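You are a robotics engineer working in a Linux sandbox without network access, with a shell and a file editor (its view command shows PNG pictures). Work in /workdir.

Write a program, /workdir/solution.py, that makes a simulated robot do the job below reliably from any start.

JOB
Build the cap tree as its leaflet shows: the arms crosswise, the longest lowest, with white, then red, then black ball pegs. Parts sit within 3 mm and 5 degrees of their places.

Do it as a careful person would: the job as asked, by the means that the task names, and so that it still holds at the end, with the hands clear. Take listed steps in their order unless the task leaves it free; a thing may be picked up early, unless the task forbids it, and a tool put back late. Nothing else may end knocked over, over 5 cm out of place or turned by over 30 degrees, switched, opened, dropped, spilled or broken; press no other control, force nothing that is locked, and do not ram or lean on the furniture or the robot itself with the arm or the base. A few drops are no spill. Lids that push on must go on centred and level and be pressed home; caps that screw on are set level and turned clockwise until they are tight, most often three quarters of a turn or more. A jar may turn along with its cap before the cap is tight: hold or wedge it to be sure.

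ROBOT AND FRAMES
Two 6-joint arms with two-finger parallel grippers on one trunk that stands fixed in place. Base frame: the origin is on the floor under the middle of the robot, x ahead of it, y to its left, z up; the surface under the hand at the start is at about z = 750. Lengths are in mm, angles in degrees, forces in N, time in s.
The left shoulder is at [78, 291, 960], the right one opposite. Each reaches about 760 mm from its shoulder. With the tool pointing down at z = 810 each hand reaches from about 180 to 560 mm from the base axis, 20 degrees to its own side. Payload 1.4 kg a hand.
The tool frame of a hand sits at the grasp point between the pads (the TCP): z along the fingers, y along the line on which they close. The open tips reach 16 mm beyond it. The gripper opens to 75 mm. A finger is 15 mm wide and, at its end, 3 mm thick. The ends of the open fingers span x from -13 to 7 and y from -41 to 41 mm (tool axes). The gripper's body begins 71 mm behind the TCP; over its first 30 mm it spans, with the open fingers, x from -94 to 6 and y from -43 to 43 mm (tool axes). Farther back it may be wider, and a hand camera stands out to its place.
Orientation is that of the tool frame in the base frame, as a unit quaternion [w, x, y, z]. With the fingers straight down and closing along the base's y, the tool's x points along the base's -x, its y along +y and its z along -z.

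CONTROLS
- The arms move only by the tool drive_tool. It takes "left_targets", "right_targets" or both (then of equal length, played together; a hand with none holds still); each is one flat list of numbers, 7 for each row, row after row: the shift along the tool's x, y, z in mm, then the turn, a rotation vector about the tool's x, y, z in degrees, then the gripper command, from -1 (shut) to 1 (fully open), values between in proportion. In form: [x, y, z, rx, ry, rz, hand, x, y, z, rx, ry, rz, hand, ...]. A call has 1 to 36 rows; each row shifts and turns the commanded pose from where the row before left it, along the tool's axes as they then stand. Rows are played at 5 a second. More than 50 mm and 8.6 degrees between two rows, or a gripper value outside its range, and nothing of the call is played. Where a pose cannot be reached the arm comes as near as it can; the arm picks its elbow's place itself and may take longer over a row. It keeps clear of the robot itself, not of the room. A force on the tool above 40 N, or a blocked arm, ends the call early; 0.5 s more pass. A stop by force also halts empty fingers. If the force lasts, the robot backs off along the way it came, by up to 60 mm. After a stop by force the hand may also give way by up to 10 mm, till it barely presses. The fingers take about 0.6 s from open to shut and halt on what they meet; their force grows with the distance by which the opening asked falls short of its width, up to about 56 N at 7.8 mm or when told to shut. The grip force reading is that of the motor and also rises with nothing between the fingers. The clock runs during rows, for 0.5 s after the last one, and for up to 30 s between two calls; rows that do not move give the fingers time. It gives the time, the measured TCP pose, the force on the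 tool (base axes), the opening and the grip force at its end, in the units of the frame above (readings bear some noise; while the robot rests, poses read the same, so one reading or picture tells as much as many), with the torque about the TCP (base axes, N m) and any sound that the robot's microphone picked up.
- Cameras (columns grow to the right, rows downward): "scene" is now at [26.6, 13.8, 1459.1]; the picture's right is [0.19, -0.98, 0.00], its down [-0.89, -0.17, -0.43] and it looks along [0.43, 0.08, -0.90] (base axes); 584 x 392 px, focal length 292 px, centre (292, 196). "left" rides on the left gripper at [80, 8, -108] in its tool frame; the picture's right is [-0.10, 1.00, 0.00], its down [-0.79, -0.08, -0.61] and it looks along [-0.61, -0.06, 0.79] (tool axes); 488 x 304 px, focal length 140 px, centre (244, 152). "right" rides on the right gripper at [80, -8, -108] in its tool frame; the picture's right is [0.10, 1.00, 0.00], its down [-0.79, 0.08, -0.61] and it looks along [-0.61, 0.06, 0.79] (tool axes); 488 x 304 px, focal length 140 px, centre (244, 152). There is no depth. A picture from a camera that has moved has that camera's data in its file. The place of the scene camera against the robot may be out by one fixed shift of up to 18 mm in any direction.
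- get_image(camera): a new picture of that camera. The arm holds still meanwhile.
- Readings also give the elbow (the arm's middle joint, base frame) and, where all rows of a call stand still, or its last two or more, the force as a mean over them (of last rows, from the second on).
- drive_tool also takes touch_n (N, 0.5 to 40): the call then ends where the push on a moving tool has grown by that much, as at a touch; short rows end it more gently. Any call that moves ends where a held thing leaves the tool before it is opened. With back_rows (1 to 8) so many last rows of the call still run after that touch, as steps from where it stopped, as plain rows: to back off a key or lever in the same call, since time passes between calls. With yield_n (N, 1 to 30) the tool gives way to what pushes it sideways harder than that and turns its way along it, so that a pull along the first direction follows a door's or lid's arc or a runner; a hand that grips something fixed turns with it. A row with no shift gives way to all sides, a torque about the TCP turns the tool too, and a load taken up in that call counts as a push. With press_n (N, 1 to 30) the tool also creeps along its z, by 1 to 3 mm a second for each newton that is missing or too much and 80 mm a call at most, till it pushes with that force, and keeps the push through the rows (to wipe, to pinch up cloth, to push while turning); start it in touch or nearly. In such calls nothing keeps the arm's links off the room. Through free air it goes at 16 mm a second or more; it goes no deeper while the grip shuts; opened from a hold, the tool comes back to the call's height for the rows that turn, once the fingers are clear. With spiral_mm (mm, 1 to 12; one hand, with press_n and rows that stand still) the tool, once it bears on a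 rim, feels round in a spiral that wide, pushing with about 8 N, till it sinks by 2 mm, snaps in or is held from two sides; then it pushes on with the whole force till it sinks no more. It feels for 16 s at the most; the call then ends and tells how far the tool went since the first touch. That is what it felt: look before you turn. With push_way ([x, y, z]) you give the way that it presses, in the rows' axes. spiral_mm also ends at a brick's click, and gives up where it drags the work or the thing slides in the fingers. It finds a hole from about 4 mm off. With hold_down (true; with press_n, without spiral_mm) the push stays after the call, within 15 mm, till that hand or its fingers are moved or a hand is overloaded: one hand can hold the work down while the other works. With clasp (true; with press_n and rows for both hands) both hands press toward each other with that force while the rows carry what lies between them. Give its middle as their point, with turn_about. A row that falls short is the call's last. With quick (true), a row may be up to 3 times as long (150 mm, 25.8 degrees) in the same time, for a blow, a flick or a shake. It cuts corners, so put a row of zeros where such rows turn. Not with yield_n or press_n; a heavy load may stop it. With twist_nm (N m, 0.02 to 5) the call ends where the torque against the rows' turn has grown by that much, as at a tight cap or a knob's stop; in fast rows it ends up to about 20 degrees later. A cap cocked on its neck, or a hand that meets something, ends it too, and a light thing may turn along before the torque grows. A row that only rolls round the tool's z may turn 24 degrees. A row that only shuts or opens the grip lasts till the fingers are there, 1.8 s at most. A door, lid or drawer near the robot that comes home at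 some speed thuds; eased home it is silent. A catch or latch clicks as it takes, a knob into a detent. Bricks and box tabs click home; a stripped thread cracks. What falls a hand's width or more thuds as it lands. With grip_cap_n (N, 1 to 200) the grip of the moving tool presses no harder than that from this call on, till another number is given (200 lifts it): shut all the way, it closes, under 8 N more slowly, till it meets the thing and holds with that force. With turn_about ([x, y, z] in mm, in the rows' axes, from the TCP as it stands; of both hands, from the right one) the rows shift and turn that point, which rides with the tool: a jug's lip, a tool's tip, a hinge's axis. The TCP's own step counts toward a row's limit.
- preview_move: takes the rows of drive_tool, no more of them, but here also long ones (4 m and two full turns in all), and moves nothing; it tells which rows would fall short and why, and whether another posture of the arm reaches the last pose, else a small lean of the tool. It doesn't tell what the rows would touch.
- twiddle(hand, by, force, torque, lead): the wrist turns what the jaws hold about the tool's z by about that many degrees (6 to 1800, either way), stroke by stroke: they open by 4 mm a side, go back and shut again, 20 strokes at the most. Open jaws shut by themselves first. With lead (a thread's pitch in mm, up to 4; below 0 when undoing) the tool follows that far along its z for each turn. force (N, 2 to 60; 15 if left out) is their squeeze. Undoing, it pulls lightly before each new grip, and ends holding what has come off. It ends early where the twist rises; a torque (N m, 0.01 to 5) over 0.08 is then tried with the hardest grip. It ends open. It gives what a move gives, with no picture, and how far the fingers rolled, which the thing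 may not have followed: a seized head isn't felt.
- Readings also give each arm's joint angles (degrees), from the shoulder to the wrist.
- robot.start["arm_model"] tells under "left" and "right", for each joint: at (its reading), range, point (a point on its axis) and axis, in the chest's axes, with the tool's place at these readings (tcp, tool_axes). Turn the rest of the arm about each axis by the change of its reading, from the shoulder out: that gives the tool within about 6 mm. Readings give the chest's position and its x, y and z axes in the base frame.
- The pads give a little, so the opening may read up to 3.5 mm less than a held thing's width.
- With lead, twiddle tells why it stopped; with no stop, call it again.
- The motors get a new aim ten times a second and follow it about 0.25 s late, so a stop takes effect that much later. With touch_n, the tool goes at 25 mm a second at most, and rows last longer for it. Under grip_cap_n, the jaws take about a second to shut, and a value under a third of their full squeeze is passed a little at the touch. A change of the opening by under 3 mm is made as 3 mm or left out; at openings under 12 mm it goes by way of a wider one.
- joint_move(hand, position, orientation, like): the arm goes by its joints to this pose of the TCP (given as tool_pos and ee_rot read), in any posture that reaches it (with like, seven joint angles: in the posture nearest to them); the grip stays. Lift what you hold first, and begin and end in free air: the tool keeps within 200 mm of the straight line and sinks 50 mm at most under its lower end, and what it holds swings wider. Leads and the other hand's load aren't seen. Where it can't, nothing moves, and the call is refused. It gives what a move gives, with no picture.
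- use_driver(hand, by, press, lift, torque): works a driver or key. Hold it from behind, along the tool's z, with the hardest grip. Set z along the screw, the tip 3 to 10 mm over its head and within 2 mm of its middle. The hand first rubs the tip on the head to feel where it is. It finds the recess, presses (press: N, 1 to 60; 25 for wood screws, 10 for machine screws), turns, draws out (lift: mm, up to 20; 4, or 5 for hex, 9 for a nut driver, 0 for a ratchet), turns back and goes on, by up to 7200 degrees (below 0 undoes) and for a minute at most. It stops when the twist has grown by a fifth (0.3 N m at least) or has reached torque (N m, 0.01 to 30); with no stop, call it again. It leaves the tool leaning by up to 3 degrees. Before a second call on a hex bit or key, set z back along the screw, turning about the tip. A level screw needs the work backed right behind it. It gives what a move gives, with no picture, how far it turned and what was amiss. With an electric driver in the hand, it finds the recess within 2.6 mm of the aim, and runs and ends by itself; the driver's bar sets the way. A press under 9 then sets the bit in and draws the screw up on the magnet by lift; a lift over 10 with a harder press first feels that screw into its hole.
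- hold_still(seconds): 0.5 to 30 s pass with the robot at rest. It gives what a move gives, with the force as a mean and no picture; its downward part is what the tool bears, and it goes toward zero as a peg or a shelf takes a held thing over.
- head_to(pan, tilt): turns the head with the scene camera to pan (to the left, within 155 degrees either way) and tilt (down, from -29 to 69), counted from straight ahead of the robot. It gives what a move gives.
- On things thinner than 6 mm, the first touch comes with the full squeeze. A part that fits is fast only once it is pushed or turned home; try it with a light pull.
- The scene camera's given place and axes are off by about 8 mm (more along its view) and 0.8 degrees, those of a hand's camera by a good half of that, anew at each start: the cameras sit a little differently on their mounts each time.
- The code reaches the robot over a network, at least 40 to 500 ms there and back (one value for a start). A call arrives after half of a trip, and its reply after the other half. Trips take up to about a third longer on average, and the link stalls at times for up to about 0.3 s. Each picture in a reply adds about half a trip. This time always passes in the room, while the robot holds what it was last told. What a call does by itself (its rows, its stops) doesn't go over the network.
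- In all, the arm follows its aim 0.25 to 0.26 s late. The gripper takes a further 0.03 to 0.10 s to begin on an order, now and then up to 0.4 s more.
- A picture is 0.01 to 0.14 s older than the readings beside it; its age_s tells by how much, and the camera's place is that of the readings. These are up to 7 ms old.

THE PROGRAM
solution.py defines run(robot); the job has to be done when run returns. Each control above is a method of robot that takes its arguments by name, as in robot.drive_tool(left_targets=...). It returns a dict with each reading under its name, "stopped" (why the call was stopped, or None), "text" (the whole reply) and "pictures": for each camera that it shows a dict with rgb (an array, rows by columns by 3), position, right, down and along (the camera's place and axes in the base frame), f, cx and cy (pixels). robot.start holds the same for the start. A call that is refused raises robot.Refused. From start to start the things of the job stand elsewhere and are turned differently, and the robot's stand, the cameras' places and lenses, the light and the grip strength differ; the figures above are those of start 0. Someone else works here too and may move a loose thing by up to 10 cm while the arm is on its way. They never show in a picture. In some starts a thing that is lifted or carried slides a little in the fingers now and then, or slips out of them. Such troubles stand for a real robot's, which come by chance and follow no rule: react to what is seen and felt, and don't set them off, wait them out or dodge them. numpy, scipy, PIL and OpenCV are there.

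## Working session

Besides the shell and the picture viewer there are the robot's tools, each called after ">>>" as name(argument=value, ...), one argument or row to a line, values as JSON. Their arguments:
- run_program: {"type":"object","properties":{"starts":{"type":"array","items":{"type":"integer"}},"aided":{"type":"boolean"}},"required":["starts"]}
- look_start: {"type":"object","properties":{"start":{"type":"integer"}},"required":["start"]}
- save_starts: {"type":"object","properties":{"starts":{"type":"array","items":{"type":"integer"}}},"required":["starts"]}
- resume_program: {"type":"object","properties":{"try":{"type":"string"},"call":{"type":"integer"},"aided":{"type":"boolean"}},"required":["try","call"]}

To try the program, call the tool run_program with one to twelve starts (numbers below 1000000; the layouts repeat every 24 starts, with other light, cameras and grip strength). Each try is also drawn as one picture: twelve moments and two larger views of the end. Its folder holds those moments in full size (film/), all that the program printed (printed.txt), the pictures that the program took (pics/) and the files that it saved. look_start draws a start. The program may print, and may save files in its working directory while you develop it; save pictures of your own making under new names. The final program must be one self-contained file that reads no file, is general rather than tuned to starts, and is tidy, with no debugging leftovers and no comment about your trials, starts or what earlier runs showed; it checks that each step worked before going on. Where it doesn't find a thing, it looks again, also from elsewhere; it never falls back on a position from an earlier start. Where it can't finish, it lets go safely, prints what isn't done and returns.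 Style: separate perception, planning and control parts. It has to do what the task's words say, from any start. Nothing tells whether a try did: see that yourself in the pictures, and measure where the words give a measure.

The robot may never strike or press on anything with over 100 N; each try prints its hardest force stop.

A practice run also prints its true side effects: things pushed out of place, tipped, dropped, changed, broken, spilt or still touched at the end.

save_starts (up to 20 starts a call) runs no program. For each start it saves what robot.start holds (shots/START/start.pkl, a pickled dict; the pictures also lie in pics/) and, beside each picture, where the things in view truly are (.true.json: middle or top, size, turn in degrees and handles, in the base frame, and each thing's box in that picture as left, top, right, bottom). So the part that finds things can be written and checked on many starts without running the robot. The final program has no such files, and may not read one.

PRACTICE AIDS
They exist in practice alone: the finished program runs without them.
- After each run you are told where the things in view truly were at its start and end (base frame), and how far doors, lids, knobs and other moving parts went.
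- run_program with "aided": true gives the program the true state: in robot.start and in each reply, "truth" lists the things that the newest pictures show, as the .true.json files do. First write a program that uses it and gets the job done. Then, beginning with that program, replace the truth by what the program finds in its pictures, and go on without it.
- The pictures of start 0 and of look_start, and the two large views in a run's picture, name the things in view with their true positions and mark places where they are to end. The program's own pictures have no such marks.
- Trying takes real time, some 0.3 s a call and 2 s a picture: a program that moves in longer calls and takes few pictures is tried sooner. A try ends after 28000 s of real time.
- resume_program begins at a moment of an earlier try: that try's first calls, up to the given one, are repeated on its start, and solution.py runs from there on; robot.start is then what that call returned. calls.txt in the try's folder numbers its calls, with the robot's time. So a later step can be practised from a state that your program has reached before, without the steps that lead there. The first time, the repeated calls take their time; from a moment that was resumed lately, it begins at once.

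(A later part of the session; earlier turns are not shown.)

```bash
cd /workdir && ls && wc -l src/*.py && cat src/a_geometry.py src/b_robot.py src/c_vision.py
```

```text
S.pkl
V.pkl
build.py
data.py
dbg.py
dim3.py
dim4.py
e1.py
e2.py
e3.py
e4.py
e5.py
e6.py
ed.py
kin0.py
lg.py
lib0.py
lint.py
log.txt
mont.py
o1.txt
o2.txt
old
pics
rp.py
runs
shots
sm.py
sol.py
solution.py
src
start0
t1.py
t10.py
t11.py
t12.py
t13.py
t14.py
t15.py
t16.py
t17.py
t18.py
t19.py
t2.py
t20.py
t3.py
t4.py
t5.py
t6.py
t7.py
t8.py
t9.py
v
vis0.py
x1.py
x2.py
   289 src/a_geometry.py
   115 src/b_robot.py
   236 src/c_vision.py
   181 src/d_belief.py
   208 src/e_tracking.py
   242 src/f_search.py
   197 src/g_room.py
   347 src/h_plans.py
   116 src/j_arms.py
    64 src/k_rig.py
   142 src/l_scout.py
   213 src/m_handling.py
   134 src/n_job.py
  2484 total
"""Build the cap tree with two arms.

Parts of the program: geometry and robot model, perception, planning, control, the job.
Lengths are in mm, angles in degrees; a pose is a 4 x 4 matrix in the base frame.
"""
from collections import Counter
from itertools import islice, permutations, product

import cv2
import numpy as np
from scipy.ndimage import distance_transform_edt, map_coordinates
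from scipy.sparse.csgraph import dijkstra
from scipy.spatial.transform import Rotation

# =============================================================================
# Geometry
# =============================================================================

X, Y, Z = np.eye(3)
norm = np.linalg.norm


def unit(v):
    return v / max(norm(v), 1e-9)


def pose(R=np.eye(3), p=(0, 0, 0)):
    T = np.eye(4)
    T[:3, :3], T[:3, 3] = R, p
    return T


def inv(T):
    return pose(T[:3, :3].T, -T[:3, :3].T @ T[:3, 3])


def apply(T, points):
    return np.asarray(points, float) @ T[:3, :3].T + T[:3, 3]


def poses(R, p):
    """Poses (..., 4, 4) from rotations (..., 3, 3) and places (..., 3)."""
    T = np.zeros(np.shape(R)[:-2] + (4, 4))
    T[..., :3, :3], T[..., :3, 3], T[..., 3, 3] = R, p, 1
    return T


def place_points(T, points):
    """Points (m, 3) carried to each of the poses (n, 4, 4)."""
    return points @ T[:, :3, :3].transpose(0, 2, 1) + T[:, None, :3, 3]


def shifted(T, d):
    return pose(T[:3, :3], T[:3, 3] + d)


def at_level(xy, z):
    return np.concatenate([xy, np.full(xy.shape[:-1] + (1,), z)], -1)


def rot(vector):
    return cv2.Rodrigues(np.radians(np.asarray(vector, float)))[0]


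def spin(axis, degrees):
    """Rotations about a coordinate axis, for an array of angles."""
    c, s = np.cos(np.radians(degrees)), np.sin(np.radians(degrees))
    i, j = (axis + 1) % 3, (axis + 2) % 3
    R = np.zeros(np.shape(degrees) + (3, 3))
    R[..., axis, axis], R[..., i, i], R[..., j, j], R[..., j, i], R[..., i, j] = 1, c, c, s, -s
    return R


def rotvec(R):
    return Rotation.from_matrix(R).as_rotvec(degrees=True)


def angle(a, b):
    return np.degrees(np.arctan2(norm(np.cross(a, b)), np.dot(a, b)))


def turn_onto(a, b):
    """The smallest rotation that takes direction a to direction b."""
    return rot(unit(np.cross(a, b)) * angle(a, b))


def twist(d, pivot):
    """The motion that turns by d[3:] about the pivot and shifts by d[:3]."""
    R = rot(d[3:])
    return pose(R, pivot - R @ pivot + d[:3])


def gap_between(A, B, pivot):
    """The twist about the pivot that takes pose A to pose B."""
    D = B @ inv(A)
    return np.r_[apply(D, pivot) - pivot, rotvec(D[:3, :3])]


def carry_over(lever):
    """Matrix that restates a small twist at a point `lever` away from its pivot."""
    M = np.eye(6)
    M[:3, 3:] = np.radians(np.cross(np.eye(3), lever)).T
    return M


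def spread(shift, turn, R=np.eye(3)):
    """Covariance of a twist with these deviations along and about the axes R."""
    A = np.kron(np.eye(2), R)
    return A @ np.diag(np.r_[np.ones(3) * shift, np.ones(3) * turn] ** 2) @ A.T


def box(length, width, z0, z1, x=0.0, y=0.0):
    return "box", np.array([x, y, (z0 + z1) / 2]), np.array([length, width, z1 - z0]) / 2


def cylinder(radius, z0, z1, x=0.0, y=0.0):
    return "cylinder", np.array([x, y, (z0 + z1) / 2]), np.array([radius, radius, (z1 - z0) / 2])


def ball(radius, z):
    return "ball", np.array([0.0, 0.0, z]), np.full(3, float(radius))


def ring(count, z=0.0):
    """Points round the z axis, on the unit circle."""
    t = np.arange(count) * 2 * np.pi / count
    return np.c_[np.cos(t), np.sin(t), np.full(count, z)]


CORNERS = {"box": np.array(list(product((1.0, -1.0), repeat=3))), "cylinder": np.vstack([ring(16, 1), ring(16, -1)]),
           "ball": np.vstack([ring(12, np.tan(t)) * np.cos(t) for t in np.radians(np.arange(-90, 91, 30))])}


class Shape:
    """A rigid shape of boxes, upright cylinders and balls, with the rims of its holes."""

    def __init__(self, solids, rims=(), centre=None):
        self.solids, self.rims = list(solids), list(rims)
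        low = np.min([c - h for _, c, h in solids], 0)
        high = np.max([c + h for _, c, h in solids], 0)
        self.centre = (low + high) / 2 if centre is None else np.array(centre, float)
        self.radius = norm(np.maximum(high - self.centre, self.centre - low))
        self.height = high[2]
        self.skin, self.normals = self._skin(max(7.0, self.radius / 14))
        self.hulls = [c + h * CORNERS[kind] for kind, c, h in solids]

    def distance(self, points):
        """Signed distance of points (in the shape's frame) from the surface."""
        out = np.full(points.shape[:-1], np.inf)
        for kind, c, h in self.solids:
            p = points - c
            if kind == "ball":
                out = np.minimum(out, norm(p, axis=-1) - h[0])
                continue
            if kind == "box":
                q = np.abs(p) - h
            else:
                q = np.stack([np.hypot(p[..., 0], p[..., 1]) - h[0], np.abs(p[..., 2]) - h[2]], -1)
            out = np.minimum(out, norm(np.maximum(q, 0), axis=-1) + np.minimum(q.max(-1), 0))
        return out

    def blocks(self, points, eye, shrink=0.4):
        """Which of the straight lines from the points to the eye pass through the shape."""
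        hit = np.zeros(len(points), bool)
        d = eye - points
        d = np.where(np.abs(d) < 1e-9, 1e-9, d)
        for kind, c, h in self.solids:
            o, h = points - c, h - shrink
            first, last = np.zeros(len(points)), np.ones(len(points))
            n = {"box": 0, "cylinder": 2, "ball": 3}[kind]
            if n < 3:
                a, b = (-h[n:] - o[:, n:]) / d[:, n:], (h[n:] - o[:, n:]) / d[:, n:]
                first = np.maximum(first, np.minimum(a, b).max(1))
                last = np.minimum(last, np.maximum(a, b).min(1))
            if n:
                dd, od = (d[:, :n] ** 2).sum(1), (d[:, :n] * o[:, :n]).sum(1)
                root = np.sqrt(np.maximum(od ** 2 - dd * ((o[:, :n] ** 2).sum(1) - h[0] ** 2), 0))
                first, last = np.maximum(first, (-od - root) / dd), np.minimum(last, (root - od) / dd)
            hit |= first < last
        return hit

    def outline(self, eye, step):
        """Edges and contours as seen from the eye, as pieces of about `step` radians."""
        pieces = []

        def line(a, b):
            size, length = step * max(norm((a + b) / 2 - eye), 30), norm(b - a)
            margin = min(0.2, size / 6 / length)
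            t = np.linspace(margin, 1 - margin, int(np.clip(round(length / size), 1, 40)) + 1)
            points = a + t[:, None] * (b - a)
            pieces.append((points[:-1], points[1:]))

        def circle(c, u, v, r):
            n = int(np.clip(round(2 * np.pi * r / (step * norm(c - eye))), 10, 60))
            t = np.arange(n)[:, None] * 2 * np.pi / n
            middle, half = c + r * (np.cos(t) * u + np.sin(t) * v), (np.cos(t) * v - np.sin(t) * u) * r * np.pi / n
            pieces.append((middle - half, middle + half))

        for kind, c, h in self.solids + self.rims:
            sight = eye - c
            if kind == "box":
                for k in np.flatnonzero(h):
                    u, v, w = np.roll(np.eye(3), -k, 0)
                    for a, b in product({-h @ v, h @ v}, {-h @ w, h @ w}):
                        line(c + a * v + b * w - h[k] * u, c + a * v + b * w + h[k] * u)
            elif kind == "cylinder":
                for z in {-h[2], h[2]}:
                    circle(c + z * Z, X, Y, h[0])
                if h[2] > 0 and norm(sight[:2]) > h[0]:
                    for side in (1, -1):
                        t = np.arctan2(sight[1], sight[0]) + side * np.arccos(h[0] / norm(sight[:2]))
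                        middle = c + h[0] * (np.cos(t) * X + np.sin(t) * Y)
                        line(middle - h[2] * Z, middle + h[2] * Z)
            else:
                w, sine = unit(sight), min(h[0] / norm(sight), 0.99)
                u = unit(np.cross(w, np.eye(3)[np.argmin(np.abs(w))]))
                circle(c + w * h[0] * sine, u, np.cross(w, u), h[0] * np.sqrt(1 - sine ** 2))
        return np.vstack([p[0] for p in pieces]), np.vstack([p[1] for p in pieces])

    def _skin(self, step):
        """Points spread over the surface, with their normals."""
        points, normals = [], []
        for kind, c, h in self.solids:
            cells = [int(max(2, round(2 * x / step))) for x in h]
            for k, side in product(range(3), (1, -1)):
                axes = [[side] if i == k else (np.arange(n) + 0.5) * 2 / n - 1 for i, n in enumerate(cells)]
                p = np.array(list(product(*axes)), float)
                n = np.tile(side * np.eye(3)[k], (len(p), 1))
                if kind == "ball":
                    p = n = p / norm(p, axis=1)[:, None]
                elif kind == "cylinder":
                    p[:, :2] *= (np.abs(p[:, :2]).max(1) / np.maximum(norm(p[:, :2], axis=1), 1e-9))[:, None]
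                    n = n if k == 2 else p * [1, 1, 0]
                points.append(c + p * h)
                normals.append(n)
        points, normals = np.vstack(points), np.vstack(normals)
        normals /= norm(normals, axis=1)[:, None]
        outside = self.distance(points + 0.5 * normals) > 0.2
        return points[outside], normals[outside]


# The kit. Every shape has its origin under its middle and z along its axis.
TABLE_Z, BOARD_Z = 750.0, 758.0
TIMBER, ARM_THICK, TENON, TENON_LENGTH, SOCKET = 33.8, 14.0, 15.8, 32.0, 17.0
PIN_LENGTH, HOLE_RADIUS, HOLE_INSET = 13.0, 5.5, 16.0
ARM_LENGTH = {"long arm": 320.0, "medium arm": 260.0, "short arm": 200.0}
RACK_HOLES = [(x, y) for x in (-125.0, -53.0, 19.0) for y in (-165.0, -240.0)]


def arm_shape(length):
    holes = [cylinder(HOLE_RADIUS, ARM_THICK, ARM_THICK, s * (length / 2 - HOLE_INSET)) for s in (1, -1)]
    return Shape([box(length, TIMBER, 0, ARM_THICK)], holes + [box(SOCKET, SOCKET, ARM_THICK, ARM_THICK)])


SHAPES = {name: arm_shape(length) for name, length in ARM_LENGTH.items()}
SHAPES.update(
    board=Shape([box(350, 620, 0, 8), box(196, 125, 8, 23, -53, -202.5)],
                [cylinder(HOLE_RADIUS, 23, 23, x, y) for x, y in RACK_HOLES]),
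    foot=Shape([cylinder(84, 0, 25.3), box(TIMBER, TIMBER, 25.7, 90), box(TENON, TENON, 90, 122)]),
    block=Shape([box(TIMBER, TIMBER, 0, 72), box(TENON, TENON, 72, 104)], [box(SOCKET, SOCKET, 0, 0)], (0, 0, 42)),
    peg=Shape([ball(18.85, 42), cylinder(10.5, PIN_LENGTH, 27), cylinder(4.2, 0, PIN_LENGTH)], centre=(0, 0, 42)),
    top=Shape([ball(23.85, 52), box(TIMBER, TIMBER, 0, 32)], [box(SOCKET, SOCKET, 0, 0)], (0, 0, 40)))


class Body:
    """A thing at pose `T`. Its `parent` is None, the hand that holds it or the body that bears it."""

    def __init__(self, name, T):
        self.name, self.T, self.parent, self.local = name, T, None, T
        self.kind = name.split()[-1]
        self.shape = SHAPES["peg" if self.kind == "peg" else name]
        self.colour = {"board": "board", "arm": "walnut", "peg": name.split()[0]}.get(self.kind, "timber")

    @property
    def centre(self):
        return apply(self.T, self.shape.centre)

    @property
    def axis(self):
        return self.T[:3, 2]

    @property
    def solid(self):
        return self.shape, self.T

    def distance(self, points):
        return self.shape.distance(apply(inv(self.T), points))


# =============================================================================
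# Robot model
# =============================================================================

SIDE = {"left": 1, "right": -1}
SHOULDER = {hand: np.array([60.0, 300 * side, 960]) for hand, side in SIDE.items()}
DOWN = np.diag([-1.0, 1.0, -1.0])
JOINT_LOW = np.array([-148.0, -88, 2, -88, 2, -118])
JOINT_HIGH = np.array([173.0, 118, 175, 88, 178, 118])
UPPER_ARM, FOREARM, WRIST_DROP, TOOL_OFFSET = 264.0, np.array([245.0, 0, 60]), 74.0, np.array([-44, 0, -166.3])
FULL_OPENING = 75.0
CAMERA_PLACE = np.array([80.0, 0, -108])
# A finger from its tip backward: z, thickness, and x of its slanting edge (tool frame).
FINGER = np.array([[16, 2.6, -8], [8, 4.1, -16], [0, 5.5, -23], [-10, 7.2, -29.6], [-20, 11.3, -36],
                   [-32, 16.4, -48], [-44, 21.4, -66], [-55, 25, -98], [-71, 25, -98]])
FINGER_BACK = 6.4
CHEST = Shape([box(350, 900, 850, 888, -25)])
TRUNK = Shape(CHEST.solids + [cylinder(42, 888, 1500, 10)]
              + [cylinder(62, 888, 1010, *SHOULDER[hand][:2]) for hand in SIDE])


def tool_axes(heading, tilt):
    """Tool orientation with the jaws level, leaning by `tilt` from straight down toward `heading`."""
    return rot(heading * Z) @ rot(-tilt * Y) @ DOWN


def forward(hand, q):
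    """Tool poses, joint places and joint axes for joint angles (..., 6)."""
    s, q = SIDE[hand], np.asarray(q, float)
    p = np.broadcast_to(SHOULDER[hand], q.shape[:-1] + (3,))
    R = np.broadcast_to(np.eye(3), q.shape[:-1] + (3, 3))
    places, axes = [], []
    links = [(2, -s, 0, 20 * X), (1, 1, 0, UPPER_ARM * Z), (1, 1, 90, FOREARM), (1, 1, 90, -WRIST_DROP * Z),
             (0, s, 90, 0 * Z), (2, s, 0, TOOL_OFFSET)]
    for k, (axis, sign, zero, link) in enumerate(links):
        places.append(p)
        axes.append(sign * R[..., axis])
        R = R @ spin(axis, sign * (q[..., k] - zero))
        p = p + R @ link
    return poses(R @ DOWN, p), np.stack(places, -2), np.stack(axes, -2)


def joint_margin(q):
    """Degrees left to the nearest joint limit or to the stretched elbow."""
    return np.minimum(np.minimum(q - JOINT_LOW, JOINT_HIGH - q).min(-1), (q[..., 2] - 24) / 2)


def inverse(hand, T):
    """Joint angles for tool poses (..., 4, 4); `joint_margin` is negative where there are none."""
    s, F = SIDE[hand], T[..., :3, :3] @ DOWN
    w = T[..., :3, 3] - F @ TOOL_OFFSET - SHOULDER[hand]
    heading = np.degrees(np.arctan2(w[..., 1], w[..., 0]))
    F = spin(2, -heading) @ F
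    pitch = np.arctan2(F[..., 0, 2], F[..., 2, 2])
    lean, roll = np.arcsin(np.clip(-F[..., 1, 2], -1, 1)), np.arctan2(F[..., 1, 0], F[..., 1, 1])
    r = np.hypot(w[..., 0], w[..., 1]) - 20 + WRIST_DROP * np.sin(pitch)
    z = w[..., 2] + WRIST_DROP * np.cos(pitch)
    fore = norm(FOREARM)
    bend = np.arccos(np.clip((r * r + z * z - UPPER_ARM ** 2 - fore ** 2) / (2 * UPPER_ARM * fore), -1, 1))
< truncated lines 420-427 >
... fingers' contours as the hand's camera sees them (tool frame)."""
    z, thick = FINGER[:7, 0], FINGER[:7, 1]
    slant = [-10.3, -17.7, -23.4, -29.6, -35.9, -43.8, -52.8]
    starts, ends = [], []
    for s in (1, -1):
        outer = np.c_[np.full(7, FINGER_BACK), s * (opening / 2 + thick), z]
        inner = np.c_[slant, np.full(7, s * (opening / 2 + 1.2)), z]
        for line in (outer, inner):
            middle = (line[:-1] + line[1:]) / 2
            starts += [line[:-1], middle]
            ends += [middle, line[1:]]
        starts.append([[FINGER_BACK, s * opening / 2, z[0]]])
        ends.append(outer[:1])
    return np.vstack(starts), np.vstack(ends)


def gripper_hulls(opening):
    """Convex point sets that cover the gripper (tool frame), for masking it in pictures."""
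    hulls = [np.array(list(product((-98, 8), (-55, 55), (-58, -100))), float),
             np.array(list(product((-75, -12), (-32, 32), (-90, -165))), float)]
    for s, k in product((1, -1), range(len(FINGER) - 1)):
        hulls.append(np.array([(x, s * (opening / 2 + y), z) for z, thick, slant in FINGER[k:k + 2]
                               for x, y in ((FINGER_BACK, 0), (FINGER_BACK, thick), (slant, 1), (slant, thick))]))
    return hulls


def gripper_spheres(opening):
    """Spheres (x, y, z, radius) that stand for the gripper and its camera (tool frame)."""
    spheres = []
    for s, (z, thick, slant) in product((1, -1), FINGER[:-1]):
        r = thick / 2
        for x in np.linspace(FINGER_BACK - r, slant + r, int((FINGER_BACK - slant) / max(8, 2 * r)) + 2):
            spheres.append((x, s * (opening / 2 + r), min(z, FINGER[0, 0] - r), r))
    spheres += [(x, y, -77, 17) for x in (-80, -56, -32, -10) for y in (-36, -12, 12, 36)]
    spheres += [(-44, 0, z, 33) for z in (-105, -135, -165)]
    spheres += [(x, 0, -121, 12) for x in (5, 25, 45, 65)] + [(88, y, -118, 17) for y in (-8, 8)]
    return np.array(spheres, float)


def link_spheres(places, axes):
    """Sphere centres and radii for the wrist and the links, from `forward`'s places and axes."""
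    shoulder, elbow, wrist, knuckle = (places[..., k, :] for k in (1, 2, 3, 4))
    across = np.cross(axes[..., 3, :], wrist - knuckle) / WRIST_DROP
    centres = [wrist, knuckle + 55 * across + 0.1 * (wrist - knuckle), (wrist + knuckle) / 2 + 40 * across]
    centres += [elbow + t * (wrist - elbow) for t in (0, 0.25, 0.5, 0.75)]
    centres += [shoulder + t * (elbow - shoulder) for t in (0.33, 0.66)]
    return np.stack(centres, -2), np.array([45.0, 38, 40, 62, 58, 50, 45, 45, 50])


# =============================================================================
# Perception: fitting shapes to the edges in a picture
# =============================================================================

CLUTTER = 0.15
GAMMA = 2.2
# Colours against the board's, in logarithms of brightness, red over green and blue over green:
# how common they are, their mean, and the Cholesky factor of their scatter.
PALETTE = {
    "board": (1.0, (0, 0, 0), (0.19, 0, 0.017, 0.005, -0.016, 0.022)),
    "table": (1.0, (-0.03, -0.09, 0.31), (0.23, 0, 0.021, 0.008, -0.018, 0.022)),
    "timber": (0.5, (-0.28, 0.12, -0.11), (0.24, -0.022, 0.029, 0.048, -0.04, 0.033)),
    "walnut": (0.3, (-0.63, 0.14, 0.02), (0.18, -0.008, 0.04, 0.007, -0.017, 0.041)),
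    "white": (0.3, (0.1, -0.11, 0.19), (0.22, -0.016, 0.02, 0.033, -0.025, 0.021)),
    "red": (0.6, (-0.8, 0.9, 0.15), (0.3, -0.13, 0.22, 0.04, 0, 0.09)),
    "black": (0.3, (-1.11, -0.09, 0.3), (0.3, -0.016, 0.041, 0.014, -0.044, 0.056))}


def camera_pose(picture):
    u, _, v = np.linalg.svd(np.array([picture["right"], picture["down"], picture["along"]], float).T)
    return pose(u @ v, picture["position"])


class View:
    """A picture, the pose of its camera, and which of its pixels the robot leaves free."""

    def __init__(self, camera, picture):
        self.camera, self.T = camera, camera_pose(picture)
        self.f, self.middle = picture["f"], np.array([picture["cx"], picture["cy"]]) - 0.5
        rgb = np.asarray(picture["rgb"], np.float32)[..., :3]
        level = max(float(np.percentile(rgb, 75)), 10)
        self.light = cv2.GaussianBlur((rgb / level) ** GAMMA, (0, 0), 0.6)
        self.rgb = 130 * self.light ** (1 / GAMMA)  #DBG
        r, g, b = np.moveaxis(np.log(level * self.light ** (1 / GAMMA) + 2.5), 2, 0)
        self.tones = np.dstack([(r + g + b) / 3, r - g, b - g])
        self.free = np.ones(rgb.shape[:2], np.uint8)
        self.shares, self.fits, self.anchor = {}, {}, None

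    def sort_colours(self, board_tone):
        """For each colour of the palette, a map of how likely each pixel shows it."""
        for name, (common, mean, factor) in PALETTE.items():
            L = np.zeros((3, 3))
            L[np.tril_indices(3)] = factor
            z = (self.tones - np.float32(board_tone + mean)) @ np.float32(np.linalg.inv(L).T)
            self.shares[name] = np.float32(common / np.linalg.det(L)) / (1 + (z * z).sum(2) / 5) ** 4
        total = sum(self.shares.values()) + 1
        self.shares = {name: share / total for name, share in self.shares.items()}

    @property
    def eye(self):
        return self.T[:3, 3]

    def project(self, points):
        q = (points - self.eye) @ self.T[:3, :3]
        return q[..., :2] / np.maximum(q[..., 2:], 1e-3) * self.f + self.middle, q[..., 2]

    def ray(self, uv):
        d = (np.asarray(uv, float) - self.middle) / self.f
        return np.concatenate([d, np.ones(d.shape[:-1] + (1,))], -1) @ self.T[:3, :3].T

    def at_height(self, uv, z):
        d = self.ray(uv)
        return self.eye + d * ((z - self.eye[2]) / np.minimum(d[..., 2:], -1e-3))

    def sample(self, uv, image):
        """Values of a map of the picture's size at pixel places (..., 2); zero outside it."""
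        count = uv.size // 2
        flat = np.zeros((count // 512 + 1, 512, 2), np.float32)
        flat.reshape(-1, 2)[:count] = np.clip(uv.reshape(-1, 2), -9, 9999)
        values = cv2.remap(image, flat, None, cv2.INTER_LINEAR)
        return values.reshape((-1,) + image.shape[2:])[:count].reshape(uv.shape[:-1] + image.shape[2:])

    def paint(self, image, points, value, rim=3):
        """Fill the convex hull of the points."""
        uv, depth = self.project(points)
        if (depth > 10).sum() > 2:
            hull = cv2.convexHull(np.clip(uv[depth > 10], -3000, 3000).round().astype(np.int32))
            cv2.fillConvexPoly(image, hull, value)
            cv2.polylines(image, [hull], True, value, rim)

    def depth_map(self, bodies, rim=1):
        """Roughly how far each pixel is from the nearest of the bodies; zero where it shows none."""
        depths = np.zeros(self.free.shape, np.float32)
        hulls = [apply(body.T, hull) for body in bodies for hull in body.shape.hulls]
        for depth, k in sorted((-self.project(hull.mean(0))[1], k) for k, hull in enumerate(hulls)):
            self.paint(depths, hulls[k], max(-float(depth), 1), rim)
        return depths

    def mask_shape(self, shape, margin):
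        rows, columns = self.free.shape
        uv = np.stack(np.meshgrid(np.arange(columns // 4) * 4 + 1.5, np.arange(rows // 4) * 4 + 1.5), -1)
        hidden = shape.blocks(self.eye + 2000 * self.ray(uv).reshape(-1, 3), self.eye, -margin)
        self.free[cv2.resize(np.uint8(hidden).reshape(uv.shape[:2]), (columns, rows)) > 0] = 0

    def mask_spheres(self, centres, radii):
        uv, depth = self.project(centres)
        for p, d, r in zip(uv, depth, radii):
            if d > r and np.abs(p).max() < 3000:
                stretch = np.hypot(1, norm(p - self.middle) / self.f)
                cv2.circle(self.free, (int(p[0]), int(p[1])), int(self.f * r / d * stretch + 2), 0, -1)

    def sees(self, points, blockers=()):
        """Which points lie in the free part of the picture with none of the (shape, pose) before them."""
        uv, depth = self.project(points)
        ok = (depth > 15) & (uv > 3).all(1) & (uv < np.array(self.free.shape[::-1]) - 4).all(1)
        ok[ok] = self.free[uv[ok, 1].round().astype(int), uv[ok, 0].round().astype(int)] > 0
        for shape, T in blockers:
            d, c = points[ok] - self.eye, apply(T, shape.centre) - self.eye
            t = np.clip(d @ c / np.maximum((d * d).sum(1), 1e-9), 0, 1)
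            near = np.flatnonzero(ok)[norm(d * t[:, None] - c, axis=1) < shape.radius]
            if len(near):
                back = inv(T)
                ok[near] = ~shape.blocks(apply(back, points[near]), apply(back, self.eye))
        return ok

    def outline(self, things, blockers=()):
        """The visible pieces of the outlines of (shape, pose) things."""
        ends = [[apply(T, p) for p in shape.outline(apply(inv(T), self.eye), 6 / self.f)] for shape, T in things]
        a, b = np.vstack([e[0] for e in ends]), np.vstack([e[1] for e in ends])
        ok = self.sees((a + b) / 2, list(things) + list(blockers))
        return a[ok], b[ok]


class Edges:
    """Pieces of a model's outline laid over a picture, and the picture's edges beside each."""

    def __init__(self, view, starts, ends):
        along = view.project(ends)[0] - view.project(starts)[0]
        length = norm(along, axis=1)
        ok = (length > 1) & (length < 40)
        self.view, self.points, self.along = view, ((starts + ends) / 2)[ok], along[ok]
        self.uv = view.project(self.points)[0]
        self.normal = (along[:, ::-1] * [-1, 1] / np.maximum(length, 1e-9)[:, None])[ok]
        self.weight = np.minimum(length[ok] / 6, 1)

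    def jacobian(self, pivot):
        """Pixels that each piece moves along its normal for a twist about the pivot."""
        R = self.view.T[:3, :3]
        q = (self.points - self.view.eye) @ R
        g = np.c_[self.normal, -(self.normal * q[:, :2]).sum(1) / q[:, 2]] * self.view.f / q[:, 2:] @ R.T
        return np.c_[g, np.radians(np.cross(self.points - pivot, g))]

    def contrast(self, reach):
        """Offsets along the normals, and there the slope of the colour and its weight by brightness."""
        offsets = np.arange(-reach - 1.5, reach + 1.6, 0.5)
        grid = (self.uv[:, None, None] + np.linspace(-0.4, 0.4, 5)[:, None, None] * self.along[:, None, None]
                + offsets[:, None] * self.normal[:, None, None])
        inside = np.clip(grid, 0, np.array(self.view.free.shape[::-1]) - 1)
        light = self.view.sample(inside, self.view.light).mean(1)
        colour = 130 * light ** (1 / GAMMA)

        def slope(values):
            step = values[:, 4:] - values[:, :-4]
            grey = step.mean(2, keepdims=True)
            return np.sqrt(grey[..., 0] ** 2 + 3 * ((step - grey) ** 2).mean(2))

        return offsets[2:-2], slope(light), slope(colour) * 2 / np.sqrt(colour[:, 2:-2].mean(2) + 20)

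    def peaks(self, reach, keep):
        """Offsets and strengths (0 to 1) of the strongest edges beside each piece."""
        offsets, slope, contrast = self.contrast(reach)
        left, middle, right = slope[:, :-2], slope[:, 1:-1], slope[:, 2:]
        strength = np.where((middle > left) & (middle >= right), contrast[:, 1:-1], 0)
        place = offsets[1:-1] + (strength > 0) * 0.25 * (left - right) / np.minimum(left - 2 * middle + right, -1e-9)
        best = np.argsort(-strength, 1)[:, :keep]
        strength = np.take_along_axis(strength, best, 1) ** 2
        return np.take_along_axis(place, best, 1), strength / (strength + 1)


class Fit:
    """The motion that lays an outline onto the edges in some views, within a prior covariance.

    `outline(view, motion)` gives the visible pieces after that motion. The result is `motion` and
    its `twist` about the pivot, the views' `information` on it, and `quality`, the matched share.
    """

    def __init__(self, views, outline, pivot, prior, rounds=3):
        L, z = np.linalg.cholesky(prior + 1e-6 * np.eye(6)), np.zeros(6)
        self.quality = self.size = self.score = self.surprise = 0.0
        self.twist, self.motion = np.zeros(6), np.eye(4)
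        self.information, self.pull = np.zeros((6, 6)), np.zeros(6)
        for turn in range(rounds):
            edges = [Edges(view, *outline(view, twist(L @ z, pivot))) for view in views]
            weight = np.concatenate([e.weight for e in edges])
            if weight.sum() < 3:
                return
            J = np.vstack([e.jacobian(pivot + (L @ z)[:3]) for e in edges]) @ L
            z, curvature, match = self._solve(edges, weight, J, z, wide=turn == 0)
        back = np.linalg.inv(L)
        self.twist, self.motion = L @ z, twist(L @ z, pivot)
        self.information, self.pull = back.T @ curvature @ back, back.T @ (curvature @ z + z)
        self.size, self.surprise = weight.sum(), norm(z)
        self.quality = match @ weight / self.size
        self.score = np.log((CLUTTER + match) / (CLUTTER + 0.3)) @ weight - z @ z / 2

    def misfit(self, covariance):
        """How many deviations the fitted twist is from none at all, if this covariance is allowed for."""
        weighted = np.linalg.solve(np.eye(6) + self.information @ covariance, self.information @ self.twist)
        return np.sqrt(max(self.twist @ weighted, 0))

    @staticmethod
    def _solve(edges, w, J, z, wide):
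        scatter = np.percentile(norm(J, axis=1), 70) if wide else 0
        peaks = [e.peaks(np.ceil(np.clip(3 * scatter, 4, 45)), 8 if scatter > 2 else 3) for e in edges]
        place, strength = (np.vstack(part) for part in zip(*peaks))
        place = place + (J @ z)[:, None]

        def likeness(guesses, blur):
            return strength * np.exp(-0.5 * (((guesses @ J.T)[..., None] - place) / blur) ** 2)

        def merit(guesses, blur):
            return np.log(CLUTTER + likeness(guesses, blur).max(2)) @ w - 0.5 * (guesses ** 2).sum(1)

        guesses, blurs = z[None], [1.1, 0.9, 0.7, 0.6, 0.5, 0.5]
        if scatter > 0.8:
            blur = np.clip(scatter / 3, 1, 3)
            guesses = np.random.default_rng(0).normal(size=(int(np.clip(40 * scatter ** 2, 60, 1500)), 6))
            guesses[0] = z
            merits = np.concatenate([merit(part, blur) for part in np.array_split(guesses, 10)])
            guesses, blurs = guesses[np.argsort(-merits)[:20]], np.geomspace(blur, 0.6, 8)
        for blur in blurs:
            share = likeness(guesses, blur)
            share *= (w / blur ** 2)[:, None] / (CLUTTER + share.sum(2, keepdims=True))
            curvature = (J.T * share.sum(2)[:, None]) @ J
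            guesses = np.linalg.solve(curvature + np.eye(6), ((share * place).sum(2) @ J)[..., None])[..., 0]
        k = np.argmax(merit(guesses, 0.7))
        return guesses[k], curvature[k], likeness(guesses[k:k + 1], 0.7)[0].max(1)


def fit_things(views, things, pivot, prior, blockers=(), rounds=3):
    """Fit (shape, pose) things that move as one."""
    def outline(view, motion):
        return view.outline([(shape, motion @ T) for shape, T in things], blockers)

    return Fit(views, outline, pivot, prior, rounds)
```

```bash
cd /workdir && cat src/d_belief.py src/e_tracking.py
```

```text
# =============================================================================
# Perception: what is believed about the robot and the things
# =============================================================================

ARM_ERRORS = {"base": spread(7, 1.2), "joints": np.diag([1.0, 2, 2, 2, 2, 2]) ** 2, "flange": spread(2, 0.5),
              "drift": spread(1.5, 0.25), "mount": spread(4, 0.6)}
ORIGIN = np.zeros(3)


def tool_reading(reply, hand):
    w, x, y, z = reply[f"{hand}_ee_rot"]
    return pose(Rotation.from_quat([x, y, z, w]).as_matrix(), reply[f"{hand}_tool_pos"])


def to_base(T, centre, pivot):
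    """Matrix that restates a twist about `centre` of frame T as one about the pivot in base axes."""
    return carry_over(pivot - apply(T, centre)) @ np.kron(np.eye(2), T[:3, :3])


class Belief:
    """A Kalman filter over the poses of the things and the errors of the arms and cameras.

    Each source of error has six terms. `sway` says how they move a frame: a hand, a camera
    ("camera", name) or a body.
    """

    def __init__(self, start):
        self.P, self.slots, self.error, self.bodies = np.zeros((0, 0)), {}, {}, []
        self.joints, self.opening, self.mount = {}, {}, {}
        for hand in SIDE:
            for name, covariance in ARM_ERRORS.items():
                self._open((hand, name), covariance)
            self.mount[hand] = inv(tool_reading(start, hand)) @ camera_pose(start["pictures"][hand])
        self._open(("scene", "mount"), spread(13, 1.0))
        self.mount["scene"] = camera_pose(start["pictures"]["scene"])
        self.read(start)

    def _open(self, key, covariance):
        n = len(self.P)
        self.slots[key], self.error[key] = slice(n, n + 6), np.zeros(6)
        self.P = np.pad(self.P, (0, 6))
        self.P[n:, n:] = covariance

    def add(self, body, covariance, seen_by=None):
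        """Take in a body; the covariance is about its centre, in base axes, as against `seen_by`."""
        self._open(body, np.zeros((6, 6)))
        self.bodies.append(body)
        if seen_by:
            self._restate(body, self.sway(seen_by, body.centre))
        self.loosen(body, covariance)

    def forget(self, body):
        self.bodies.remove(body)
        gone = self.slots.pop(body)
        self.P = np.delete(np.delete(self.P, gone, 0), gone, 1)
        self.slots = {key: slice(6 * k, 6 * k + 6) for k, key in enumerate(self.slots)}

    def loosen(self, body, covariance):
        """Allow for the body having moved by a twist about its centre (base axes)."""
        A = np.kron(np.eye(2), body.T[:3, :3].T)
        self.P[self.slots[body], self.slots[body]] += A @ covariance @ A.T

    def _restate(self, body, sway):
        F = np.eye(len(self.P))
        F[self.slots[body]] = np.kron(np.eye(2), body.T[:3, :3].T) @ sway
        self.P = F @ self.P @ F.T

    def attach(self, body, parent):
        """Let the body ride with another parent from now on."""
        self._restate(body, self.sway(body, body.centre) - self.sway(parent, body.centre))
        body.parent, body.local = parent, inv(self.frame(parent)) @ body.T

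    def displace(self, body, T, covariance):
        """Take in that the body has moved, to about T."""
        body.local = inv(self.frame(body.parent)) @ T
        self._refresh()
        self.loosen(body, covariance)

    def family(self, body):
        """The body and all that it bears."""
        return [body] + [member for rider in self.riders(body) for member in self.family(rider)]

    def of_kind(self, name):
        return [body for body in self.bodies if name in (body.name, body.kind)]

    def riders(self, parent):
        return [body for body in self.bodies if body.parent == parent]

    # ---- the arms

    def read(self, reply):
        for hand in SIDE:
            self.opening[hand] = reply[f"{hand}_finger_gap"]
            self.moved(hand, tool_reading(reply, hand))

    def moved(self, hand, reading):
        q, drift = inverse(hand, reading), self.slots[hand, "drift"]
        keep = np.exp(-norm(q - self.joints.get(hand, q)) / 30)
        self.P[drift] *= keep
        self.P[:, drift] *= keep
        self.P[drift, drift] += (1 - keep ** 2) * ARM_ERRORS["drift"]
        self.error[hand, "drift"] *= keep
        self.joints[hand] = q
        self._refresh()

    def _ends(self, hand):
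        return (twist(self.error[hand, "base"], SHOULDER[hand]),
                twist(self.error[hand, "flange"] + self.error[hand, "drift"], ORIGIN))

    def arm(self, hand, q):
        """Like `forward`, but where the arm truly is at these joint readings."""
        base, flange = self._ends(hand)
        T, places, axes = forward(hand, q + self.error[hand, "joints"])
        return base @ T @ flange, apply(base, places), axes @ base[:3, :3].T

    def joints_for(self, hand, T):
        """The joint readings at which the tool truly is at T."""
        base, flange = self._ends(hand)
        return inverse(hand, inv(base) @ T @ inv(flange)) - self.error[hand, "joints"]

    # ---- frames

    def frame(self, frame):
        if frame is None:
            return np.eye(4)
        if isinstance(frame, Body):
            return self.frame(frame.parent) @ frame.local
        if frame in SIDE:
            return self.arm(frame, self.joints[frame])[0]
        name = frame[1]
        return self.frame(name if name in SIDE else None) @ self.mount[name] @ twist(self.error[name, "mount"], ORIGIN)

    def sway(self, frame, pivot):
        """The frame's twist about the pivot for each error term."""
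        H = np.zeros((6, len(self.P)))
        if isinstance(frame, Body):
            H = self.sway(frame.parent, pivot)
            H[:, self.slots[frame]] = to_base(frame.T, frame.shape.centre, pivot)
        elif frame in SIDE:
            T, places, axes = self.arm(frame, self.joints[frame])
            H[:, self.slots[frame, "base"]] = carry_over(pivot - SHOULDER[frame])
            H[:, self.slots[frame, "joints"]] = np.c_[np.radians(np.cross(axes, pivot - places)), axes].T
            H[:, self.slots[frame, "flange"]] = H[:, self.slots[frame, "drift"]] = to_base(T, ORIGIN, pivot)
        elif frame is not None:
            name = frame[1]
            H = self.sway(name if name in SIDE else None, pivot)
            H[:, self.slots[name, "mount"]] = to_base(self.frame(frame), ORIGIN, pivot)
        return H

    def between(self, frame, other, pivot):
        """Sway and covariance of one frame against another."""
        H = self.sway(frame, pivot) - self.sway(other, pivot)
        return H, H @ self.P @ H.T

    def _refresh(self):
        for body in self.bodies:
            body.T = self.frame(body)

    # ---- learning

    def learn(self, H, information, pull, floor):
        """Take in a measured twist H x, given in information form, with a floor under its noise."""
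        soften = np.linalg.inv(np.eye(len(H)) + information @ floor)
        information, pull = soften @ information, soften @ pull
        gain = self.P @ H.T @ np.linalg.inv(np.eye(len(H)) + information @ H @ self.P @ H.T)
        change = gain @ pull
        self.P = self.P - gain @ information @ H @ self.P
        self.P = (self.P + self.P.T) / 2
        for key, slot in self.slots.items():
            if isinstance(key, Body):
                key.local = key.local @ twist(change[slot], key.shape.centre)
            else:
                self.error[key] += change[slot]
        self._refresh()

    def settle(self, H, values, deviations):
        """Take in that H x has these values, each within its deviation."""
        weights = np.diag(np.asarray(deviations, float) ** -2)
        self.learn(H, weights, weights @ values, 0 * weights)



# =============================================================================
# Perception: following the known things from picture to picture
# =============================================================================

BOARD_POINTS = np.array(list(product(range(-165, 170, 15), range(-300, 305, 15), [8.5])), float)
# A part that has slid home is nearer to its seat than this, and one that has stuck is farther (mm, degrees).
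SEATED = np.array([4.5, 8.0])


def sight_noise(view, body):
    """What a fit can't be trusted on: a fraction of a pixel, and the range told from a small outline."""
    sight = body.centre - view.eye
    distance, radius = norm(sight), body.shape.radius
    pixel = distance / view.f
    range_noise = 0.25 * pixel * max(1.0, distance / radius)
    noise = spread(0.15 * pixel, np.degrees(0.25 * pixel / radius))
    noise[:3, :3] += np.outer(sight, sight) * (range_noise / distance) ** 2
    return noise


def colour_match(view, body, blockers):
    """The share of the body's visible surface that has its colour, and the size of that in pixels."""
    shape = body.shape
    points, normals = apply(body.T, shape.skin + 0.5 * shape.normals), shape.normals @ body.T[:3, :3].T
    sight = view.eye - points
    facing = (normals * sight).sum(1) / norm(sight, axis=1)
    points = points[(facing > 0.4) & view.sees(points, list(blockers) + [body.solid])]
    if not len(points):
        return 0.0, 0.0
    uv, depth = view.project(points)
    return view.sample(uv, view.shares[body.colour]).mean(), ((6 * view.f / depth) ** 2).sum()


class Tracker:
    """Brings pictures into the belief."""

    def __init__(self, belief):
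        self.belief, self.board_tone = belief, {}
        self.finger_fits = dict.fromkeys(SIDE, 0)

    @property
    def board(self):
        return self.belief.of_kind("board")[0]

    def frame(self, camera, picture):
        """The view of a new picture, with the robot masked out."""
        belief, view = self.belief, View(camera, picture)
        if camera in SIDE:
            belief.moved(camera, view.T @ inv(belief.mount[camera]))
            self._fit_fingers(view)
        else:
            belief.mount[camera] = view.T
        self._mask_robot(view)
        return view

    def absorb(self, view):
        """Learn from a view. Its `fits` then tell how each body in sight matched."""
        self._register(view)
        self._sort_colours(view)
        order = sorted(self.belief.bodies, key=lambda b: -b.shape.radius)
        view.fits = {body: self.measure(view, body) for body in order if body.parent not in SIDE}
        view.anchor = inv(self.board.T) @ view.T
        return view

    def renew(self, views):
        """Bring earlier views in line with where the board is now believed to be."""
        for view in views:
            view.T = self.board.T @ view.anchor
        return views

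    def rest_on_ground(self, body):
        """Take in that a body which stands about upright on the table or the board does so exactly."""
        base, board = body.T[:3, 3], self.board
        ground, level, deviations = None, TABLE_Z, (0.3, 0.03, 0.03)
        if body is not board:
            sole = body.shape.skin[body.shape.skin[:, 2] < 0.5]
            outside = board.distance(at_level(apply(body.T, sole)[:, :2], board.T[2, 3] + 4))
            on_board, off_board = (outside < 0).mean() > 0.6, outside.min() > 2
            in_rack = min(norm((apply(board.T, [*hole, 0]) - base)[:2]) for hole in RACK_HOLES) < 9
            ground, deviations = board, (0.3, 0.2, 0.2)
            level = board.T[2, 3] + 8 * on_board + 2 * (in_rack and body.kind == "peg")
            if not (on_board or off_board) or abs(base[2] - level) > 6 or angle(body.axis, Z) > 12:
                return
            if body.kind == "peg":
                deviations = (0.3, 3, 3)
        H = self.belief.between(body, ground, base)[0][2:5]
        self.belief.settle(H, np.r_[level - base[2], rotvec(turn_onto(body.axis, Z))[:2]], deviations)

    def adopt(self, place):
        """If a loose part sits home at a place of the tree, make it that place's part. Returns whether one does."""
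        place.part = None
        if place.base in self.belief.bodies:
            for body in self.belief.of_kind(place.name):
                if body.parent is None and (norm(place.offset(body, place.seat).reshape(2, 3), axis=1) < SEATED).all():
                    place.part = body
                    self.belief.attach(body, place.base)
                    self.rest_in_seat(place)
                    return True
        return False

    def rest_in_seat(self, place):
        """Take in that a seated part has no more play against its base than the fit leaves."""
        part, seat = place.part, place.seat
        H = self.belief.between(part, place.base, seat[:3, 3])[0][:5]
        play = np.array([0.5, 0.5, 0.3, 0.4, 0.4]) * (2 if part.kind == "peg" else 1)
        self.belief.settle(H, -place.offset(part, seat)[:5], play)

    def _aim(self, view):
        view.T = self.belief.frame(("camera", view.camera))

    def _mask_robot(self, view):
        self._aim(view)
        view.mask_shape(CHEST, 10)
        for hand in SIDE:
            T, places, axes = self.belief.arm(hand, self.belief.joints[hand])
            opening = self.belief.opening[hand]
            if hand == view.camera:
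                for hull in gripper_hulls(opening):
                    view.paint(view.free, apply(T, hull), 0)
            else:
                spheres = gripper_spheres(opening)
                view.mask_spheres(apply(T, spheres[:, :3]), spheres[:, 3] + 6)
                view.mask_spheres(*link_spheres(places, axes))

    def _fit_fingers(self, view):
        """Find how the camera sits on its gripper, from the first pictures of the empty fingers."""
        belief, hand = self.belief, view.camera
        if self.finger_fits[hand] >= 5 or belief.riders(hand) or belief.opening[hand] < 30:
            return
        self._aim(view)
        T = belief.frame(hand)
        H, S = belief.between(hand, ("camera", hand), T[:3, 3])
        ends = finger_edges(belief.opening[hand])
        fit = Fit([view], lambda _, motion: [apply(motion @ T, p) for p in ends], T[:3, 3], S + spread(1, 0.2))
        if fit.quality > 0.6:
            self.finger_fits[hand] += 1
            belief.learn(H, fit.information, fit.pull, spread((1, 1, 2.5), 1, T[:3, :3]))

    def _register(self, view):
        """Place the camera against all the things at rest, taken as one."""
        belief = self.belief
        self._aim(view)
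        H, S = belief.between(self.board, ("camera", view.camera), view.eye)
        resting = [body.solid for body in belief.bodies if body.parent not in SIDE]
        carried = [body.solid for body in belief.bodies if body.parent in SIDE]
        fit = view.registration = fit_things([view], resting, view.eye, 1.5 * S + spread(1, 0.2), carried)
        if fit.size > 20 and fit.quality > 0.3:
            belief.learn(H, fit.information, fit.pull, spread(2, 0.4))
        self._aim(view)

    def _sort_colours(self, view):
        points = apply(self.board.T, BOARD_POINTS)
        steep = view.eye[2] - points[:, 2] > 0.6 * norm(view.eye - points, axis=1)
        points = points[steep & view.sees(points, [body.solid for body in self.belief.bodies])]
        if len(points) > 150 or (len(points) and view.camera not in self.board_tone):
            self.board_tone[view.camera] = np.median(view.sample(view.project(points)[0], view.tones), 0)
        view.sort_colours(self.board_tone.get(view.camera, self.board_tone["scene"]))

    def match(self, view, body, slack=0.0):
        """Fit one body where it is expected, give or take `slack`."""
        belief = self.belief
        self._aim(view)
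        H, S = belief.between(body, ("camera", view.camera), body.centre)
        others = [other.solid for other in belief.bodies if other is not body]
        fit = fit_things([view], [body.solid], body.centre, 2 * S + spread(0.7, 0.3) + slack, others)
        fit.sway, fit.strayed = H, fit.misfit(S + 3 * sight_noise(view, body)) > 4.5
        fit.colour, fit.pixels = colour_match(view, Body(body.name, fit.motion @ body.T), others)
        plain = fit.colour > 0.2 or body.kind == "board" or (fit.size > 9 and fit.quality > 0.7)
        fit.found = fit.size > 5 and fit.quality > 0.4 and plain
        return fit

    def measure(self, view, body, fit=None):
        """Learn from a good match of one body. One that is far off is put down to the body having moved."""
        fit = fit or self.match(view, body)
        if fit.found:
            if fit.strayed and body.kind != "board":
                self.belief.loosen(body, np.outer(fit.twist, fit.twist) + np.diag(fit.twist ** 2) / 4)
            self.belief.learn(fit.sway, fit.information, fit.pull, sight_noise(view, body))
            self._aim(view)
        return fit

    def recapture(self, view, body, slack, tries=24):
        """Look for a body, with all that it bears, that may have moved by as much as `slack`.

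        The belief changes only where another pose matches clearly better. Returns whether it did.
        """
        belief, pivot = self.belief, body.centre
        family = belief.family(body)
        others = [other.solid for other in belief.bodies if other not in family]
        near = 2 * belief.between(body, ("camera", view.camera), pivot)[1] + spread(0.7, 0.3)
        self._aim(view)

        def attempt(motion, prior):
            fit = fit_things([view], [(b.shape, motion @ b.T) for b in family], apply(motion, pivot), prior, others)
            return fit.score, fit.quality, fit.motion @ motion

        here = attempt(np.eye(4), near)
        guesses = np.random.default_rng(0).multivariate_normal(np.zeros(6), slack, tries)
        guesses[0] = 0
        score, quality, motion = max((attempt(twist(d, pivot), near + slack / 8) for d in guesses), key=lambda a: a[0])
        colour = colour_match(view, Body(body.name, motion @ body.T), others)[0]
        moved = score > here[0] + 4 + 0.15 * abs(here[0]) and quality > max(0.5, here[1] + 0.08) and colour > 0.3
        note("   recapture", body.name, "here %.1f %.2f" % here[:2], "best %.1f %.2f c%.2f" % (score, quality, colour), gap_between(body.T, motion @ body.T, pivot), moved)  #DBG
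        if moved:
            belief.displace(body, motion @ body.T, slack / 30)
            self.measure(view, body)
        return moved
```

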